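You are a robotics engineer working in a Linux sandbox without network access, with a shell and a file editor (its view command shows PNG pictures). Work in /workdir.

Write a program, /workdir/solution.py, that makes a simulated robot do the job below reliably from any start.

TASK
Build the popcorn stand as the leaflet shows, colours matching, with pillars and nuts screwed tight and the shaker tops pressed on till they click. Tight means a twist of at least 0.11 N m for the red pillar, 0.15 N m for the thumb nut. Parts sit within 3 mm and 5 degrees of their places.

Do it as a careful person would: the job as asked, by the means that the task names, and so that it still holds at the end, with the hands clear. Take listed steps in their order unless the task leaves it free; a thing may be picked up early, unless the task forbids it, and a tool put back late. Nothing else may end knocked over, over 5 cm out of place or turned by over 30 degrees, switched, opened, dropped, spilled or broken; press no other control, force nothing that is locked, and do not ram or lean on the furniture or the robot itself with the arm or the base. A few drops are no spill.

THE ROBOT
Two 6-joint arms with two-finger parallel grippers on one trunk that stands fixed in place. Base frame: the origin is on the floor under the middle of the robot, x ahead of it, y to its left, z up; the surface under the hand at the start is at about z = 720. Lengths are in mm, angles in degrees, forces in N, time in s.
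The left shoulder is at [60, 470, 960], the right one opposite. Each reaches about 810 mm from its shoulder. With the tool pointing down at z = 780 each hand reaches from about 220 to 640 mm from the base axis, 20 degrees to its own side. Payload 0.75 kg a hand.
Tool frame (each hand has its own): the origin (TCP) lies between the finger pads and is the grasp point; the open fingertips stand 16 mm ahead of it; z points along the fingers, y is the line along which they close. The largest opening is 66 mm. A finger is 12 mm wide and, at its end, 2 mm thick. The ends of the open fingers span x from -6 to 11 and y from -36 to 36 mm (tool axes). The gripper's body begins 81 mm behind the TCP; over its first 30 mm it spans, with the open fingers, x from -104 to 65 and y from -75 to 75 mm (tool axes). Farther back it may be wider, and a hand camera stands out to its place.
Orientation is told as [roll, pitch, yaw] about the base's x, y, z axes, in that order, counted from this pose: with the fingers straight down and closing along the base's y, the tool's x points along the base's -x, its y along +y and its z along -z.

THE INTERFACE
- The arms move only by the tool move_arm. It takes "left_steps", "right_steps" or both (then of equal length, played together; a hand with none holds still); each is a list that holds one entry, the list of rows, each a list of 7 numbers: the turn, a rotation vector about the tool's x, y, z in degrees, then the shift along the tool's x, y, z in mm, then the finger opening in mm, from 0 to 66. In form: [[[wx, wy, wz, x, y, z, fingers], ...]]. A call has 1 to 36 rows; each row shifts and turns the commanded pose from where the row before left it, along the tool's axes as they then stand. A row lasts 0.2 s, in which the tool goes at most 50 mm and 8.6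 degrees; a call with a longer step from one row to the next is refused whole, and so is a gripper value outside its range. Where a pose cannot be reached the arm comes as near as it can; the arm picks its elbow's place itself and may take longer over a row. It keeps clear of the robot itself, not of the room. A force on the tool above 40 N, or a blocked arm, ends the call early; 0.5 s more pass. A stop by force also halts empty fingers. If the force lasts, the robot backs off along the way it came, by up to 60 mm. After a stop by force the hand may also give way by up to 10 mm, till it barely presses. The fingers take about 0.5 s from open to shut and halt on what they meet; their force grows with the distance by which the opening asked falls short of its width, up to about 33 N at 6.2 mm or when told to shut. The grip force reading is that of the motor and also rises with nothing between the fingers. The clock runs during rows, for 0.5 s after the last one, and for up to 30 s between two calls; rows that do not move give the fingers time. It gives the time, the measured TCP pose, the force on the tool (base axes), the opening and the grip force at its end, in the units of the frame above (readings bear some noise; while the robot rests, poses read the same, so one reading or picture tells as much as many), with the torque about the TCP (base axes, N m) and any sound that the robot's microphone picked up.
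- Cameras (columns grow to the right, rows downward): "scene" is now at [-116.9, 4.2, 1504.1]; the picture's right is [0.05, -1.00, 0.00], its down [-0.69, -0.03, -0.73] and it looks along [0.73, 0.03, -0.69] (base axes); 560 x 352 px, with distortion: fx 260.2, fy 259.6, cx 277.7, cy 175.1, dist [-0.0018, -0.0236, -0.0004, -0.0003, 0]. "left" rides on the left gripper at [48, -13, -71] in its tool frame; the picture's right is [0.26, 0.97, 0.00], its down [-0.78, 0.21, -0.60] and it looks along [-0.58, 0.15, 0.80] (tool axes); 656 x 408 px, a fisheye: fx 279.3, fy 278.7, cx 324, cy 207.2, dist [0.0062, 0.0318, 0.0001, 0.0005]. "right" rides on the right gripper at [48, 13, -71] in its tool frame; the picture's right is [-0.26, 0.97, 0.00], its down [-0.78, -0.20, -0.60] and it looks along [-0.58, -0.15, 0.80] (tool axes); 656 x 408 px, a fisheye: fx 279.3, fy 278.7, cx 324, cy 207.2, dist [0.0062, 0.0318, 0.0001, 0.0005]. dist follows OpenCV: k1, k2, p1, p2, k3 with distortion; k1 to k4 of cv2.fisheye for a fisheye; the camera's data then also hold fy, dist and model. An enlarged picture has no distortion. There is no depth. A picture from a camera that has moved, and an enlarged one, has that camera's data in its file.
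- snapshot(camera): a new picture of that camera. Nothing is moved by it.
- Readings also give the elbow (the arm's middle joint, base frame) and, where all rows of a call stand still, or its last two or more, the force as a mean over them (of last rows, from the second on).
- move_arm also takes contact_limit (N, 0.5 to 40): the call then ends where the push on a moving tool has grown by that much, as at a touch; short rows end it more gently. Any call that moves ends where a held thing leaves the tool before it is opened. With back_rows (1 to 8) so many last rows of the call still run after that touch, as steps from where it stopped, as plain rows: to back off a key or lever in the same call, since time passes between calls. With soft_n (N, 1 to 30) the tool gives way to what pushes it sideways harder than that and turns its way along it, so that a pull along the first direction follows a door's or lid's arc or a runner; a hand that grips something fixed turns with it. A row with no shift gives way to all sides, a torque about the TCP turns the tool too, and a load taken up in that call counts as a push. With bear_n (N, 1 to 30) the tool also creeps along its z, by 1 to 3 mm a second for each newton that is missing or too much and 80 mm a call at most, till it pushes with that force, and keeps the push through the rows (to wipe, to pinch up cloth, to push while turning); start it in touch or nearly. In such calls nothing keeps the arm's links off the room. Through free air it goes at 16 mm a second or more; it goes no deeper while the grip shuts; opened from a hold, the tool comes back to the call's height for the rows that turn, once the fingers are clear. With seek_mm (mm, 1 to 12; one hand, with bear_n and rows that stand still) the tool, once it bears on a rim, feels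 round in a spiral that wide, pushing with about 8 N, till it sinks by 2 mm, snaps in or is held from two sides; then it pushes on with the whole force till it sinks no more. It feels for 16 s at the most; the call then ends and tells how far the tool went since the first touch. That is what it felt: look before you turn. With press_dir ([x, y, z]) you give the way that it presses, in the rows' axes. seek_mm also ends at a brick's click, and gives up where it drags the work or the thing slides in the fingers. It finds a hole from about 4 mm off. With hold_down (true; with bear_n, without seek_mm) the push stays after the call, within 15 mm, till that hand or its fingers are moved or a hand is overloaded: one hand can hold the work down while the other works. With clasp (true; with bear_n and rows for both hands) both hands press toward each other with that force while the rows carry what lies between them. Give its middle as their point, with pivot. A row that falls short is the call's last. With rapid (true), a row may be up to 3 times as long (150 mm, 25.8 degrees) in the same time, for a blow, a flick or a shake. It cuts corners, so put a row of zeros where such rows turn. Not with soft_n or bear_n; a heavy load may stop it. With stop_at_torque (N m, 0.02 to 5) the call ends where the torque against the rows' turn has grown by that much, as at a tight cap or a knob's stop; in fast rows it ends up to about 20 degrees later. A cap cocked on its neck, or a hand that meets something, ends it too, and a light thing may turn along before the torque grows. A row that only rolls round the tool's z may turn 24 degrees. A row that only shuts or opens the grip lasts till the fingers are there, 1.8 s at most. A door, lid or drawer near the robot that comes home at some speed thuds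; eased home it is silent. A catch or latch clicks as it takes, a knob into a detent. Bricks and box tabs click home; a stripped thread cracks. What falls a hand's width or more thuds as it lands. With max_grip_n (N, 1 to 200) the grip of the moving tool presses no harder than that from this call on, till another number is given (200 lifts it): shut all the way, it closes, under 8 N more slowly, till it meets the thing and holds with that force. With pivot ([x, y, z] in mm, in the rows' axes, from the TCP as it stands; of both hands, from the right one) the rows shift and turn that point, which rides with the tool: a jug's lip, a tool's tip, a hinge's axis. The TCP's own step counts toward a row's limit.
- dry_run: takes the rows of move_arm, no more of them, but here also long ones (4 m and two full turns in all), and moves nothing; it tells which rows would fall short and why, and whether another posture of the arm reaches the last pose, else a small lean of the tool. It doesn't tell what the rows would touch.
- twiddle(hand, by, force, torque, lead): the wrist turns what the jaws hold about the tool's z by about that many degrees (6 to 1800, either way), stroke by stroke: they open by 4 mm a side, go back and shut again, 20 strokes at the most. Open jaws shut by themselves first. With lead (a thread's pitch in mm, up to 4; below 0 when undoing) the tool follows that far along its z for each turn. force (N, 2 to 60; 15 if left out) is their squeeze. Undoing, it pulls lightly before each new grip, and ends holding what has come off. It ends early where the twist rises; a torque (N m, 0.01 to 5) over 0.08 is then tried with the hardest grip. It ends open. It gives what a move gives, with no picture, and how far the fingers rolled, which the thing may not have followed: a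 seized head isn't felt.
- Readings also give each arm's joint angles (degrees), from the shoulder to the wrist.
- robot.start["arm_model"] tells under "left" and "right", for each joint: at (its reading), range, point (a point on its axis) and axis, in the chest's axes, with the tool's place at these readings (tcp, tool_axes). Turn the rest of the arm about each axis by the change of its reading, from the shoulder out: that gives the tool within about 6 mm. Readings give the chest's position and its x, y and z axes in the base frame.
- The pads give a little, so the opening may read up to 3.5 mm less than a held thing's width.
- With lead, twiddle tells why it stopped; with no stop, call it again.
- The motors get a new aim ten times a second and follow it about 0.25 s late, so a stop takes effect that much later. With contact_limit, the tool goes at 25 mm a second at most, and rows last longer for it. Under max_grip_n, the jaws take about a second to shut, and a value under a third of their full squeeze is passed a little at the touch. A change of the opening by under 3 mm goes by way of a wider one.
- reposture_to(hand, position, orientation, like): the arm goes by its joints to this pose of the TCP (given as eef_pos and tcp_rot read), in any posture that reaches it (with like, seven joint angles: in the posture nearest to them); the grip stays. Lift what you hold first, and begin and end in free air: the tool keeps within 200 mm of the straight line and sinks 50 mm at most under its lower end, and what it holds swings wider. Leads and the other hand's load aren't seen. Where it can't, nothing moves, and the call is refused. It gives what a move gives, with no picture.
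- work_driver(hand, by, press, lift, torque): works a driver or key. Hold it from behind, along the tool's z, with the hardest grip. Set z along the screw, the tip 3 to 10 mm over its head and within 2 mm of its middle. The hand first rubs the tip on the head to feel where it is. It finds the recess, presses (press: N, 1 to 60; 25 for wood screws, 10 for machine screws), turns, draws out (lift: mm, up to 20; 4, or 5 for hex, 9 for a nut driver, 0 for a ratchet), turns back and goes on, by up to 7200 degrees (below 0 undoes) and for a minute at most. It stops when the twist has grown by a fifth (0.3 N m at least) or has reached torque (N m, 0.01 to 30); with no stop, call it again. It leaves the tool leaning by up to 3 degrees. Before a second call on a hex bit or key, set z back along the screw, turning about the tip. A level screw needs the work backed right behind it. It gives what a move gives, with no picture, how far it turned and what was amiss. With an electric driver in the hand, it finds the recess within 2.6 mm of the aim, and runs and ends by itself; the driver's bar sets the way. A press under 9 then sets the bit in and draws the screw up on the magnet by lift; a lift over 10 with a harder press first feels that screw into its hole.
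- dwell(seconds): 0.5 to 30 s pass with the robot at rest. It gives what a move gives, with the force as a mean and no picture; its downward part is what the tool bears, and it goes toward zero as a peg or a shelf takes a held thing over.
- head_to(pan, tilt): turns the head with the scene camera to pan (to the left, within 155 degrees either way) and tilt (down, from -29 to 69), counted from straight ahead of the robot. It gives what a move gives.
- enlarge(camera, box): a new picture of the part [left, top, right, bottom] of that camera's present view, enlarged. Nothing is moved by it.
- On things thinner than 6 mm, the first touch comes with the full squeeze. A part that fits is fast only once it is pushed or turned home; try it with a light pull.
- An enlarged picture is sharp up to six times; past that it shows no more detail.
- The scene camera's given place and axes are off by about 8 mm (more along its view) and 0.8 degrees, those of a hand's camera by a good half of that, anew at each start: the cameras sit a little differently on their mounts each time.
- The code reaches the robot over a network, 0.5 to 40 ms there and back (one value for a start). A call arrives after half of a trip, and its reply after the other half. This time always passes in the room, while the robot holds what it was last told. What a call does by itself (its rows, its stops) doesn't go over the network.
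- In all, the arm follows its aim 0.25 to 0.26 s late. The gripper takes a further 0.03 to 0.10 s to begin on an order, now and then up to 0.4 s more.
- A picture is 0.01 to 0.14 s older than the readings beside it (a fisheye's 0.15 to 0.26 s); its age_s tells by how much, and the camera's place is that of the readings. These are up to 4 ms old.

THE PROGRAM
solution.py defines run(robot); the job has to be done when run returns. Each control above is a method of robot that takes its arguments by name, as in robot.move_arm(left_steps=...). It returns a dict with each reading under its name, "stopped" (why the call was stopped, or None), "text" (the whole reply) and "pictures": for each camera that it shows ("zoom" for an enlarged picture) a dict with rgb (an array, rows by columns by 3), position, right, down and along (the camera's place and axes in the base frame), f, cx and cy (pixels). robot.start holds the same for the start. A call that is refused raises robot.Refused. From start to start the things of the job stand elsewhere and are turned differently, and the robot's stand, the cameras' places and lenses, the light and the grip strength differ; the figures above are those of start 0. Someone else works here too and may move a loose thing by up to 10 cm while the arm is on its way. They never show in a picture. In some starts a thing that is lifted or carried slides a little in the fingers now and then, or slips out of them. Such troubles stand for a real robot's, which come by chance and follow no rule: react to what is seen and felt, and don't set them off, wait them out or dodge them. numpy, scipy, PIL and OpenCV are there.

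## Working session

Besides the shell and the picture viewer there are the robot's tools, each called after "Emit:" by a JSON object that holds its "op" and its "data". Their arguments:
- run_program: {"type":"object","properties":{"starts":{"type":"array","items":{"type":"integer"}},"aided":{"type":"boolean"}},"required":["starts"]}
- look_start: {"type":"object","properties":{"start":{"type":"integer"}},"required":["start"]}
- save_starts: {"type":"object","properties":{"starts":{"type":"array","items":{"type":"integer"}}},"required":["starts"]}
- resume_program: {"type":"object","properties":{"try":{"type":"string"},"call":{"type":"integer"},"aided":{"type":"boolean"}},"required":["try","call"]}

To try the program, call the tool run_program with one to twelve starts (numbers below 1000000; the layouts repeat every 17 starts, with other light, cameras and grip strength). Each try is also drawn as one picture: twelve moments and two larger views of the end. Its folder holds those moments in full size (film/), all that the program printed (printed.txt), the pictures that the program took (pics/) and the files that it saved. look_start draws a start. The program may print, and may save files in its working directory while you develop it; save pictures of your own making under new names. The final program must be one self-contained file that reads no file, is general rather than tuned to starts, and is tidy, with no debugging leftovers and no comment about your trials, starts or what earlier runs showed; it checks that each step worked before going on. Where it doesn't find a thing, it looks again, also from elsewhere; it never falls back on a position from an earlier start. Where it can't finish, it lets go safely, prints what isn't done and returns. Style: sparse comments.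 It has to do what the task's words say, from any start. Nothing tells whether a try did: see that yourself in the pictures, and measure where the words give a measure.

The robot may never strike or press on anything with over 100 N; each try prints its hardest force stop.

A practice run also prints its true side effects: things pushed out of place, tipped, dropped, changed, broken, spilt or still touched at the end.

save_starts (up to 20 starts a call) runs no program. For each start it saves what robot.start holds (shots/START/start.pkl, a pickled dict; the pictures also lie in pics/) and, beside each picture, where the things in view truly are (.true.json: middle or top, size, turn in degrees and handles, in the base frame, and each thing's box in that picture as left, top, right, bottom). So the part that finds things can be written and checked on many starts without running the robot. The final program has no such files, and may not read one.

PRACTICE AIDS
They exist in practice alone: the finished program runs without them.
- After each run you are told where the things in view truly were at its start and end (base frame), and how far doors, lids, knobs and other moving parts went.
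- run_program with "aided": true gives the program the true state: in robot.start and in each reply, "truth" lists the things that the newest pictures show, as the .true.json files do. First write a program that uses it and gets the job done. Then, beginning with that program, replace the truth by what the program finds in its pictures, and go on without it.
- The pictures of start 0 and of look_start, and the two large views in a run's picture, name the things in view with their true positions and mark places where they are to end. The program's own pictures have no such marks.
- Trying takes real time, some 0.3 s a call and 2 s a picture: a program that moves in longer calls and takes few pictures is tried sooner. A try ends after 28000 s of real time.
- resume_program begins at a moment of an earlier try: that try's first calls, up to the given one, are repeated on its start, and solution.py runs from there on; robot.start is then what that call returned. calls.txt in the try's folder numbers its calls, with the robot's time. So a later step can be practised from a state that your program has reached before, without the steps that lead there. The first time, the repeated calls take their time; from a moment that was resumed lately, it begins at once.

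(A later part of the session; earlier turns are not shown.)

```bash
cd /workdir; ls; wc -l src/*; ls -d runs/* 2>/dev/null | tail -12
```

```text
build.py
crops.py
ed.py
fitcam.py
fitkin.py
lay.py
lg.sh
lib.py
maps.py
mock.py
mockall.sh
mont.py
pics
plane.py
rect.py
runs
shots
sm.py
solution.py
src
start0
t1.py
t2.py
t3.py
t4.py
t5.py
tcal.py
tcal2.py
tcal3.py
tfind.py
tfind2.py
tik.py
tj.py
tplate.py
tshape.py
tsign.py
v
why.py
   340 src/a_arm.py
   250 src/b_shapes.py
    63 src/base0.py
   428 src/c_vision.py
   257 src/d_plan.py
    88 src/dbg.py
   302 src/e_handle.py
   305 src/f_build.py
   117 src/lab.py
    61 src/lab2.py
  2211 total
runs/031_start14
runs/032_start14
runs/033_start14
runs/034_start10
runs/034_start13
runs/034_start2
runs/035_start10
runs/035_start13
runs/035_start14
runs/035_start15
runs/035_start2
runs/035_start7
```

```bash
cd /workdir; cat src/f_build.py
```

```text
# ---------------------------------------------------------------- building

ATTEMPTS = 7
WORK_ZONE = Block(-160, -130, 0, 160, 100, 100)


def firm(twists):
    """The highest twist that two readings in a row have reached."""
    return max(map(min, twists, twists[1:]), default=0)


class Builder(Handler):
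    """Carries out the leaflet's steps."""

    def __init__(self, robot):
        super().__init__(robot)
        self.takers = {name: getattr(self, seat.side) for name, seat in SEATS.items()}
        self.begun, self.fast = set(), set()

    def get_bearings(self):
        """Finds everything, and calibrates the arms and cameras on the base."""
        self.things, self.scene_error = {}, np.zeros(6)
        top = self.survey()
        base, score = find_plate(top, Thing('base', BASE, TABLE * Z), range(0, 360, 4),
                                 (290, -260), (660, 200))
        log('   found base', base.p, heading(base.R[:, 0]), score)
        if score < SEEN:
            raise Setback('the base is nowhere to be seen')
        self.note(base, *find_fixtures(top))
        shots = []
        for arm in self.arms:
            for q in self.varied_views(arm, base.middle, 9):
                self.go(arm, q, 60)
                view = self.look(arm)
                shots.append((arm, arm.raw, view))
        base, error, scores = calibrate(self.arms, shots, top, base)
        log_calibration(self, shots, top, base, scores)
        if np.median(scores.reshape(2, -1), axis=1).min() < 0.55:
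            for arm in self.arms:
                arm.correct(np.zeros(18))
            raise Setback('the cameras could not be calibrated')
        self.scene_error = error
        self.note(base, *find_fixtures(top))
        self.sure.add('base')
        for name in self.parts:
            self.spot([top], name)
        for kind in ('pillar', 'nut'):
            pair = [self.things.pop(name) for name in list(self.things) if name.endswith(kind)]
            for side, thing in zip(STUDS, sorted(pair, key=lambda thing: -thing.p[1])):
                thing.name = f'{side} {kind}'
                self.note(thing)

    def seat(self, name):
        """A part as it sits on the finished stand."""
        base, thing = self.things['base'], self.things.get(name) or self.parts[name]
        return thing.at(SEATS[name].place, rx(90 * (thing.shape is SIGN))).moved(base.p, base.R)

    def note_stand(self, base):
        self.note(base.at(vec(*base.p[:2], TABLE), rz(heading(base.R[:, 0]))))
        self.note(*map(self.seat, self.mounted))

    def place_base(self, slack=1.0):
        """Slides the base to where both arms reach it, clearing its way first."""
        for _ in range(20):
            self.note_stand(self.locate('base'))
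            path = self.base_path()
            zone = Thing('zone', WORK_ZONE, path[-1].p, path[-1].R)
            there = (norm(path[0].p - path[-1].p) < 12 * slack
                     and between(path[0].R[:, 0], path[-1].R[:, 0]) < 3 * slack)
            self.keep_out = [zone] if there else [zone, *path[:2:-2]]
            blockers = [thing for thing in self.others(*self.mounted) if isinstance(thing.shape, Round)
                        and min(pose.distance(thing.cloud).min() for pose in self.keep_out) < 18]
            if there and (slack > 1 or not blockers):
                return
            if blockers:
                name = min(blockers, key=lambda thing: thing.middle[0]).name
                self.shift(name, self.takers[name])
            else:
                self.drag(path)
        raise Setback('the base does not come to its place')

    def drag(self, path):
        """Slides the base along as much of the path as one grip allows."""
        way, count = self.way_to_drag(path)
        log('  drag', way.arm.side, count, 'of', len(path))
        arm = way.arm
        self.grip(way)
        q = np.array([arm.inverse(*tool_pose(arm.held, pose.p, pose.R)) for pose in path[1:count]])
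        going, ahead = arm.follow(q, free=False), 0
        for _ in range(2):
            ahead = ahead + np.clip(0.7 * (q[-1] - arm.q), -4, 4)
            going = going and arm.follow([q[-1] + ahead], free=False)
        self.release(arm)

    def sight(self, arm, name):
        """Takes a picture and gives a part's seat as it shows there."""
        view, seat, guide = self.look(arm), self.seat(name), self.things[SEATS[name].guide]
        if arm.held and not arm.opening:
            self.check_hold(arm, view)
        found, score = self.refit([view], guide, (3, 3, 1, 0.3, 0.3, 1), 250, pivot=seat.p)
        if score < 0.35:
            self.sure.discard('base')
            raise Setback('the stand is no longer where it was')
        self.note_stand(self.things['base'].within(guide.p, guide.R).moved(found.p, found.R))
        return seat.within(guide.p, guide.R).moved(found.p, found.R), view

    def aim(self, arm, name):
        """The pose of the tool in which the part that it holds is on its seat."""
        seat, _ = self.sight(arm, name)
        R = arm.R @ arm.held.R
        turn = seat.R if isinstance(seat.shape, Plate) else swing(R[:, 2], seat.R[:, 2]) @ R
        return tool_pose(arm.held, seat.p, turn)

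    def insert(self, arm, name):
        """Brings the held part over its seat and tries until it goes on or in."""
        shape, (_, _, _, entry, rest) = arm.held.shape, SEATS[name]
        way = self.way_to_mount(arm, arm.grasp._replace(held=arm.held), self.seat(name))
        if not way:
            raise Setback(f'the {name} cannot be mounted as it is held')
        p, R = tool_pose(arm.held, way.thing.p, way.thing.R)
        self.go(arm, arm.inverse(p + (entry + 22) * Z, R))
        self.begun.add(name)
        arm.heard = ''
        p, R = self.aim(arm, name)
        scatter = self.things['base'].R * ([0.2, 0.4, 0] if shape is SIGN else [0.4, 0.4, 0])
        drop = min(entry - rest, 10)
        for attempt in range(30):
            arm.slide(p + (entry + 4) * Z, R, 6)
            p, R = self.aim(arm, name)
            p = p + scatter @ rz(68.75 * attempt)[:, 1] * np.sqrt(attempt) * (attempt % 2 == 0)
            log('  insert', name, attempt, p)
            arm.settle(p + (entry + 2) * Z, R, 1.2 if shape is TUB else 0.5, arm.held.p, 1,
                       0.2 if shape is RACK else 1)
            if arm.lower(p + (entry - drop - 2) * Z, R, push=9 if shape is TOP else 4) < 2 + drop / 2:
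                return
        raise Setback(f'the {name} does not go into its place')

    def push_home(self, arm, name):
        shape, left = arm.held.shape, (arm.held.moved(arm.p, arm.R).p - self.seat(name).p)[2]
        arm.lower(arm.p - (left + 4) * Z, arm.R, 2.5 if shape is SIGN else 4, 4)
        if shape is SIGN:
            self.straighten(arm, name)
        if shape is TOP:
            arm.press(16)
        if shape is not TOP or arm.clicked():
            self.fast.add(name)
        self.release(arm, snug(arm.grasp).opening)

    def straighten(self, arm, name):
        """Lets the sign go upright; it has play in its slot."""
        height = arm.p[2] + 1
        for _ in range(6):
            p, R = self.aim(arm, name)
            arm.settle(vec(*p[:2], height), R, 0.5, height=1, turn=0.7)
            arm.fingers(OPEN)
            found, seat = self.on_seat(arm, name)
            if not found or between(found.R[:, 2], seat.R[:, 2]) < 3:
                return
            arm.fingers(0)

    def stroke(self, arm, wanted, idle, stiff):
        """Turns the part once; gives the twists felt in the small steps after it grew stiff."""
        turn, twists = 135 - arm.q[5], []
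        if not stiff and turn > 10:
            stiff = not arm.roll(turn, turn / 360, 14, stop_at_torque=0.12) or arm.twist() > idle + 0.09
        p, width = arm.p, arm.width
        while stiff and arm.q[5] < 160 and len(twists) < 16 and firm(twists) < wanted + 0.07:
            arm.roll(4)
            twists.append(arm.twist() - idle)
            if len(twists) > 5 and max(twists[-5:]) < 0.05:
                return []
            stiff = norm(arm.p - p) < 2 and arm.width > width - 1.6
        log('  stroke', vec(*twists))
        return twists

    def screw(self, arm, name):
        """Turns the held part home, centring the fingers on it anew for each stroke."""
        part, seat, opening = arm.held.moved(arm.p, arm.R), self.seat(name), snug(arm.grasp).opening
        wanted, height = TIGHT[part.shape], seat.p[2] + WAISTS[part.shape][0][0] + 10
        arm.held, slips, idle = None, [], []
        for _ in range(5):
            arm.roll(4)
            idle.append(np.clip(arm.twist(), 0.02, 0.1))
        log('  idle', vec(*idle))
        for _ in range(18):
            twists = self.stroke(arm, wanted, sorted(idle)[-2], bool(slips))
            slips = slips + [firm(twists)] if twists else []
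            arm.ease()
            arm.fingers(opening)
            if slips and max(slips) > wanted + max(0.09 - 0.02 * len(slips), 0):
                self.fast.add(name)
                break
            R = swing(arm.R[:, 2], -Z) @ arm.R @ rz(-135 - arm.q[5])
            arm.roll(-135 - arm.q[5], arm.p[2] - height)
            part = seat.at(vec(*arm.p[:2], max(part.p[2] - 0.75, seat.p[2])))
            part, score = self.refit([self.look(arm)], part, (2.5, 2.5, 1, 0.5, 0.5, 0))
            if score < 0.35:
                break
            arm.settle(vec(*part.p[:2], height), R, 0.8, height=1, turn=5)
            arm.fingers(0)
        base = self.things['base']
        self.note_stand(base.at(base.p + part.p - seat.p))
        arm.fingers(opening)
        self.withdraw(arm)

    def on_seat(self, arm, name):
        """A part as it is seen on or near its seat, or None, and the seat."""
        seat, view = self.sight(arm, name)
        fits = [self.refit([view], seat.at(seat.p + height * Z), spread) for height, spread in (
            (0, (1.5, 1.5, 1.5, 3, 3, 0.5)), (min(SEATS[name].entry, 14) / 2, (2, 2, 4, 5, 5, 1)))]
        found, score = fits[int(fits[1][1] > fits[0][1] + 0.1)]
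        score *= may_be(found, view)
        log('  on seat', name, round(score, 2), found.middle - seat.middle, between(found.R[:, 2], seat.R[:, 2]).round(1))
        return found if score > 0.4 else None, seat

    def confirm(self, arm, name):
        found, seat = self.on_seat(arm, name)
        if not found:
            raise Setback(f'the {name} is not in its place')
        if norm(found.middle - seat.middle) > 4 or between(found.R[:, 2], seat.R[:, 2]) > 4:
            raise Setback(f'the {name} does not sit right')
        if name not in self.fast:
            raise Setback(f'the {name} is not fast')

    def regain(self, arm, name):
        """Grips a part that was left on its seat; False if it is not there."""
        seat = self.seat(name)
        self.note(seat)
        way = next(filter(None, (self.way_to_mount(arm, g, seat) for g in grasps(seat, True))), None)
        if not way:
            raise Setback(f'the place of the {name} cannot be reached')
        p, R = tool_pose(way.grasp.held, way.thing.p, way.thing.R)
        self.go(arm, arm.inverse(p - 65 * R[:, 2], R, 12))
        found, seat = self.on_seat(arm, name)
        if not found:
            self.begun.discard(name)
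            self.fast.discard(name)
            self.lose(rested(seat, TABLE))
            return False
        self.grip(way._replace(thing=found.at(found.p, found.R @ seat.R.T @ way.thing.R)))
        return True

    def mount(self, name):
        self.place_base(2.5)
        self.due, arm = name, self.takers[name]
        if name not in self.begun or not self.regain(arm, name):
            self.fetch(name, self.seat(name))
            self.insert(arm, name)
        (self.screw if arm.held.shape in TIGHT else self.push_home)(arm, name)
        self.confirm(arm, name)
        self.mounted.add(name)
        self.sure.add(name)
        self.note(self.seat(name))

    def recover(self):
        """Frees the hands after a setback, and doubts where things are."""
        self.sure &= self.mounted
        for arm in self.arms:
            if arm.held and not self.still_holds(arm):
                self.lose(rested(arm.held.moved(arm.p, arm.R), TABLE))
                arm.held = None
            if arm.held:
                self.begun.discard(arm.held.name)
                self.lift(arm)
                self.set_aside(arm, self.takers[arm.held.name])
            elif arm.opening < OPEN and not self.parked(arm):
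                arm.ease()
                arm.fingers(max(arm.opening, arm.width + 12))
                self.withdraw(arm)
            arm.adrift = True

    def persist(self, step, *arguments):
        for attempt in range(ATTEMPTS):
            try:
                if attempt:
                    self.recover()
                log_step(self, step.__name__, *arguments)
                return step(*arguments)
            except (Setback, self.robot.Refused) as setback:
                log_setback(self, setback)
                if attempt == ATTEMPTS - 1:
                    raise

    def build(self):
        self.persist(self.get_bearings)
        self.persist(self.place_base)
        for name in SEATS:
            if name not in self.mounted:
                self.persist(self.mount, name)


def run(robot):
    builder = Builder(robot)
    try:
        builder.build()
    except (Setback, robot.Refused) as setback:
        missing = ', '.join(name for name in SEATS if name not in builder.mounted)
        print(f'Stopped because {setback}. Not mounted: {missing}.')
        with suppress(Setback, robot.Refused):
            builder.recover()
    for arm in builder.arms:
        with suppress(Setback, robot.Refused):
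            builder.park(arm)
```

```bash
cd /workdir; cat src/e_handle.py
```

```text
# ---------------------------------------------------------------- handling

SEEN = 0.42


class Handler(Planner):
    """Looks at things, takes them and puts them down."""

    def __init__(self, robot):
        super().__init__([Arm(robot, 'left'), Arm(robot, 'right')])
        self.robot = robot
        self.scene_error = np.zeros(6)
        self.parts = {thing.name: thing for thing in round_parts()}
        self.sure, self.takers = set(), {}

    def go(self, arm, q, margin=28.0):
        self.park(self.arms[arm is self.left])
        self.travel(arm, q, margin)

    def travel(self, arm, q, margin=28.0):
        if arm.adrift or (abs(arm.lag()) - FRICTION).max() > 1:
            arm.anchor()
        self.move(arm, self.route(arm, q, margin))

    def move(self, arm, path):
        last = path[-2] if len(path) > 1 else arm.q
        if not arm.follow(np.vstack([path[:-1], 0.3 * last + 0.7 * path[-1], path[-1]])):
            raise Setback(arm.stopped)

    @staticmethod
    def rest_place(arm):
        return vec(250, 430 * arm.sign, 1080)

    def parked(self, arm):
        return norm(arm.p - self.rest_place(arm)) < 40

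    def park(self, arm):
        if not self.parked(arm):
            self.travel(arm, arm.inverse(self.rest_place(arm), DOWN))

    def look(self, arm):
        """A picture of the hand camera, taken when the arm has come to rest."""
        for _ in range(4):
            before = arm.raw
            arm.send([arm.aim])
            if abs(arm.raw - before).max() < 0.15:
                break
        view = hand_view(arm, self.robot.snapshot(camera=arm.side)['pictures'][arm.side])
        log_view(view, arm)
        return view

    def look_at(self, arm, target, count, distance, slant=0):
        """Pictures of a place from above, each from another side."""
        q, eyes = self.viewpoints(arm, target, distance, distance + 90, 0.4, 25)
        ways, views = unit(eyes - target), []
        cost = abs(between(ways, Z) - slant) / 20 + norm(eyes - target) / 60
        for _ in range(count):
            i = (cost + abs(q - arm.q).max(1) / 90).argmin()
            self.go(arm, q[i])
            views.append(self.look(arm))
            cost += np.maximum(30 - between(ways, ways[i]), 0) / 5
        return views

    def survey(self):
        """A view of the whole table from the scene camera."""
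        for arm in self.arms:
            self.park(arm)
        self.robot.head_to(pan=0, tilt=45)
        self.robot.dwell(seconds=0.5)

        def view(picture):
            return View(picture, picture['position'] + self.scene_error[:3],
                        rot(self.scene_error[3:]) @ camera_axes(picture))

        def starts(values, size, limit):
            low, high = max(values.min(), 0), min(values.max(), limit)
            return np.linspace(low, high - size, int((high - low) / (0.92 * size)) + 1)

        whole = view(self.robot.snapshot(camera='scene')['pictures']['scene'])
        u, v = whole.project(grid(*np.linspace(*AREA, 20).T, [TABLE, TABLE + 90])).T
        high = int(0.55 * np.ptp(v))
        wide, zooms = int(1.6 * high), []
        for top in starts(v, high, whole.mask.shape[0]):
            for left in starts(u[abs(v - top - high / 2) < high / 2], wide, whole.mask.shape[1]):
                box = [int(left), int(top), int(left) + wide, int(top) + high]
                zooms.append(view(self.robot.enlarge(camera='scene', box=box)['pictures']['zoom']))
        top = overhead(zooms)
        log_view(top, None)
        return top

    def nearest_arm(self, place):
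        return self.left if place[1] > 0 else self.right

    def lose(self, thing):
        self.parts[thing.name] = thing
        self.things.pop(thing.name, None)
        self.sure.discard(thing.name)

    def spot(self, views, name, centre=None, reach=0):
        """Searches pictures for a part and notes it; tells whether it was there."""
        thing, known = self.things.get(name) or self.parts[name], self.others(name)
        area = AREA if centre is None else (centre[:2] - reach, centre[:2] + reach)
        found, score = thing, 0
        if name in self.things:
            found, score = fit(thing, views, leeway(thing, known, 4), known, tries=150)
            score *= max(may_be(found, view) * min(2 * shown(found, view, known), 1) for view in views)
        if score < 0.75:
            find = find_round if isinstance(thing.shape, Round) else find_flat
            found, score = max((found, score), find(views, thing, known, area), key=lambda f: f[1])
        log_spot(self, views, thing, known, area, found, score)
        there = score > (0.62 if thing.shape is NUT and centre is not None else SEEN)
        if there:
            self.note(found)
        return there

    def inspect(self, name, reach=24, count=1):
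        """Takes a close look at a part where it was last, and at its neighbours."""
        thing = self.things.get(name) or self.parts[name]
        arm = self.nearest_arm(thing.middle)
        views = self.look_at(arm, thing.middle, count, 170 + reach + thing.shape.size / 2,
                             28 if thing.shape in (TUB, SHAKER) else 0)
        if not self.spot(views, name, thing.middle, reach):
            self.lose(thing)
            return False
        self.sure.add(name)
        for other in self.others(*self.sure):
            if isinstance(other.shape, Round) and norm(other.middle - thing.middle) < 130:
                if shown(other, views[0], self.others(other.name)) > 0.7:
                    self.spot(views, other.name, other.middle, 24)
        return True

    def locate(self, name):
        """Makes sure where a part is, looking ever farther afield."""
        if name in self.sure or name in self.things and self.inspect(name):
            return self.things[name]
        if self.parts[name].p.any() and self.inspect(name, 130, 2) and self.inspect(name):
            return self.things[name]
        if self.spot([self.survey()], name) and self.inspect(name):
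            return self.things[name]
        places = grid((720, 540, 340), (420, 250, 50, -150, -330, -490), [TABLE])
        side = 1 if self.parts[name].shape in (PILLAR, NUT, SIGN, RACK) else -1
        for place in sorted(places, key=lambda place: side * place[1] < 0):
            with suppress(Setback):
                views = self.look_at(self.nearest_arm(place), place, 1, 290)
                if self.spot(views, name, place, 150) and self.inspect(name, count=2):
                    return self.things[name]
        raise Setback(f'the {name} is nowhere to be seen')

    def refit(self, views, thing, spread, tries=120, **options):
        """Fits a thing anew where it is thought to be."""
        known = self.others(thing.name, *FLOORS)
        known += [arm.held.moved(arm.p, arm.R) for arm in self.arms
                  if arm.held and arm.held.name != thing.name]
        found, score = fit(thing, views, spread, known, tries=tries, **options)
        log_fit(self, views, thing, spread, known, dict(options, tries=tries), found, score)
        return found, score

    def check_hold(self, arm, view, doubt=0.5):
        """Measures how the part lies in the fingers, allowing for a slide."""
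        thing = arm.grasp.held.moved(arm.p, arm.R)
        rock = 3 if thing.shape in (RACK, TUB) else 0.4
        options = dict(frame=arm.R, pivot=arm.p + 8 * arm.R[:, 2])
        found, score = self.refit([view], thing, doubt * vec(1.2, 0.7, 1.2, rock, 2, rock), **options)
        slid = False
        if score < 0.8:
            other, better = self.refit([view], thing, (3, 0.7, 5, rock, 15, rock), 600, **options)
            if slid := better > score + 0.1:
                found, score = other, better
        if score < 0.35:
            raise Setback(f'the {thing.name} is not in the hand as it should be')
        arm.held = found.within(arm.p, arm.R)
        if slid or doubt == 1:
            arm.grasp = arm.grasp._replace(held=arm.held)

    def grip(self, way):
        """Goes to a thing, looks at it on the way in, and shuts the fingers on it."""
        _, arm, grasp, thing = way
        p, R = tool_pose(grasp.held, thing.p, thing.R)
        arm.opening, views = OPEN, []
        self.go(arm, arm.inverse(p - 65 * R[:, 2], R, 12))
        for back, shift in ((30, 4), (0, 2)):
            views.append(self.look(arm))
            spread = leeway(thing, self.others(), shift)
            found, _ = self.refit(views, thing, spread)
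            if likeness(found, views[-1:], self.others(thing.name, *FLOORS)) < 0.3:
                self.lose(thing)
                raise Setback(f'the {thing.name} is no longer where it was')
            level = spread[3] <= 1 and thing.shape is not SIGN and found.tilt < 5
            thing = found.at(found.p, swing(found.R[:, 2], Z) @ found.R) if level else found
            p, R = tool_pose(grasp.held, thing.p, thing.R)
            if back:
                arm.slide(p - back * R[:, 2], R, 15)
                arm.settle(p - back * R[:, 2], R, 2, height=4, turn=2)
                if norm(p - back * R[:, 2] - arm.p) > 7:
                    raise Setback(f'the hand does not get to the {thing.name}')
        self.note(thing)
        self.sure.discard(thing.name)
        arm.fingers(grasp.opening, max_grip_n=grasp.force)
        if not arm.slide(p + Z, R, 8):
            raise Setback(arm.stopped)
        arm.settle(p, R, 0.8, height=1.0, turn=1.5)
        if norm(arm.p - p) > 5:
            raise Setback(f'the fingers did not get round the {thing.name}')
        arm.fingers(0)
        if not -4 < arm.width - grasp.width < 3:
            arm.fingers(grasp.opening)
            raise Setback(f'the fingers did not shut on the {thing.name}')
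        held = thing.within(arm.p, arm.R)
        arm.held = grasp.held.at(grasp.held.p + (held.middle - grasp.held.middle) * [1, 0, 1])
        arm.grasp = grasp._replace(held=arm.held, width=arm.width)
        arm.slipped = False
        self.lose(thing)

    def take(self, way):
        self.grip(way)
        self.lift(way.arm)
        self.check_hold(way.arm, self.look(way.arm), 1)

    def lift(self, arm):
        rise = np.outer([2, 5, 9, 14, 20, 28, 38, 50], Z)
        self.move(arm, arm.inverse(arm.p + rise, np.tile(arm.R, (len(rise), 1, 1)), 12))

    def still_holds(self, arm):
        return not arm.slipped and abs(arm.width - arm.grasp.width) < 8

    def release(self, arm, opening=None):
        """Opens the hand, notes where the part is, and backs away."""
        thing = arm.held.moved(arm.p, arm.R)
        arm.ease()
        arm.fingers(opening or arm.grasp.opening)
        arm.held = None
        self.note(thing)
        self.withdraw(arm)
        return thing

    def withdraw(self, arm):
        back = np.outer([4, 10, 20, 35, 55], -arm.R[:, 2])
        self.move(arm, arm.inverse(arm.p + back, np.tile(arm.R, (len(back), 1, 1)), 12))

    def put(self, arm, thing):
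        """Sets the held thing down in the given pose."""
        p, R = tool_pose(arm.held, thing.p, thing.R)
        self.go(arm, arm.inverse(p + 20 * Z, R, 12))
        arm.slide(p + 4 * Z, R, 6)
        arm.lower(p - 2 * Z, R, push=4.5)
        self.release(arm)

    def set_aside(self, arm, taker):
        """Puts the held thing down at a free place, standing if that can be done."""
        grasp = arm.grasp._replace(held=arm.held)
        for turn, yaws in [*rests(arm.held.shape), (arm.R @ arm.held.R, range(0, 360, 30))]:
            way = self.way_to_put(arm, grasp, taker, turn, yaws)
            if way:
                return self.put(arm, way.thing)
        raise Setback(f'there is no place to put the {arm.held.name}')

    def shift(self, name, taker, waiting=()):
        """Moves a part to a handier place, or else first whatever is in its way."""
        thing = self.locate(name)
        way = None if thing.shape is RACK else self.way_to_shift(thing, taker)
        log('  shift', name, way and (way[0].arm.side, round(way[0].cost, 1), way[1].thing.middle.round(), round(way[1].thing.tilt)))
        if way:
            self.take(way[0])
            return self.set_aside(way[0].arm, taker)
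        return self.make_room(thing, lambda skip: self.way_to_shift(thing, taker, skip), waiting)

    def make_room(self, thing, possible, waiting=()):
        """Moves away one of the neighbours without which something would be possible."""
        near = [other for other in self.others(thing.name, *waiting)
                if other.name in self.takers and other.name not in self.mounted
                and other.shape is not RACK and norm(other.middle - thing.middle) < 260]
        names = [other.name for other in sorted(near, key=lambda other: other.middle[0])]
        for skip in [*combinations(names, 1), *combinations(names, 2), names]:
            if skip and possible(skip):
                self.keep_out.append(self.things[skip[0]])
                try:
                    return self.shift(skip[0], self.takers[skip[0]], (thing.name, *waiting))
                finally:
                    self.keep_out.pop()
        self.sure.discard(thing.name)
        raise Setback(f'the {thing.name} cannot be reached')

    def fetch(self, name, seat):
        """Brings a part into the hand that mounts it, held as is needed for that."""
        arm = self.takers[name]

        def ways(skip=()):
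            return [way for way in self.ways_to_take([arm], thing, True, skip)
                    if self.way_to_mount(arm, way.grasp, seat)]

        for _ in range(6):
            thing = self.locate(name)
            found = ways()
            if found:
                return self.take(found[0])
            if isinstance(thing.shape, Round):
                self.shift(name, arm)
            else:
                self.make_room(thing, ways)
        raise Setback(f'the {name} cannot be taken')
```

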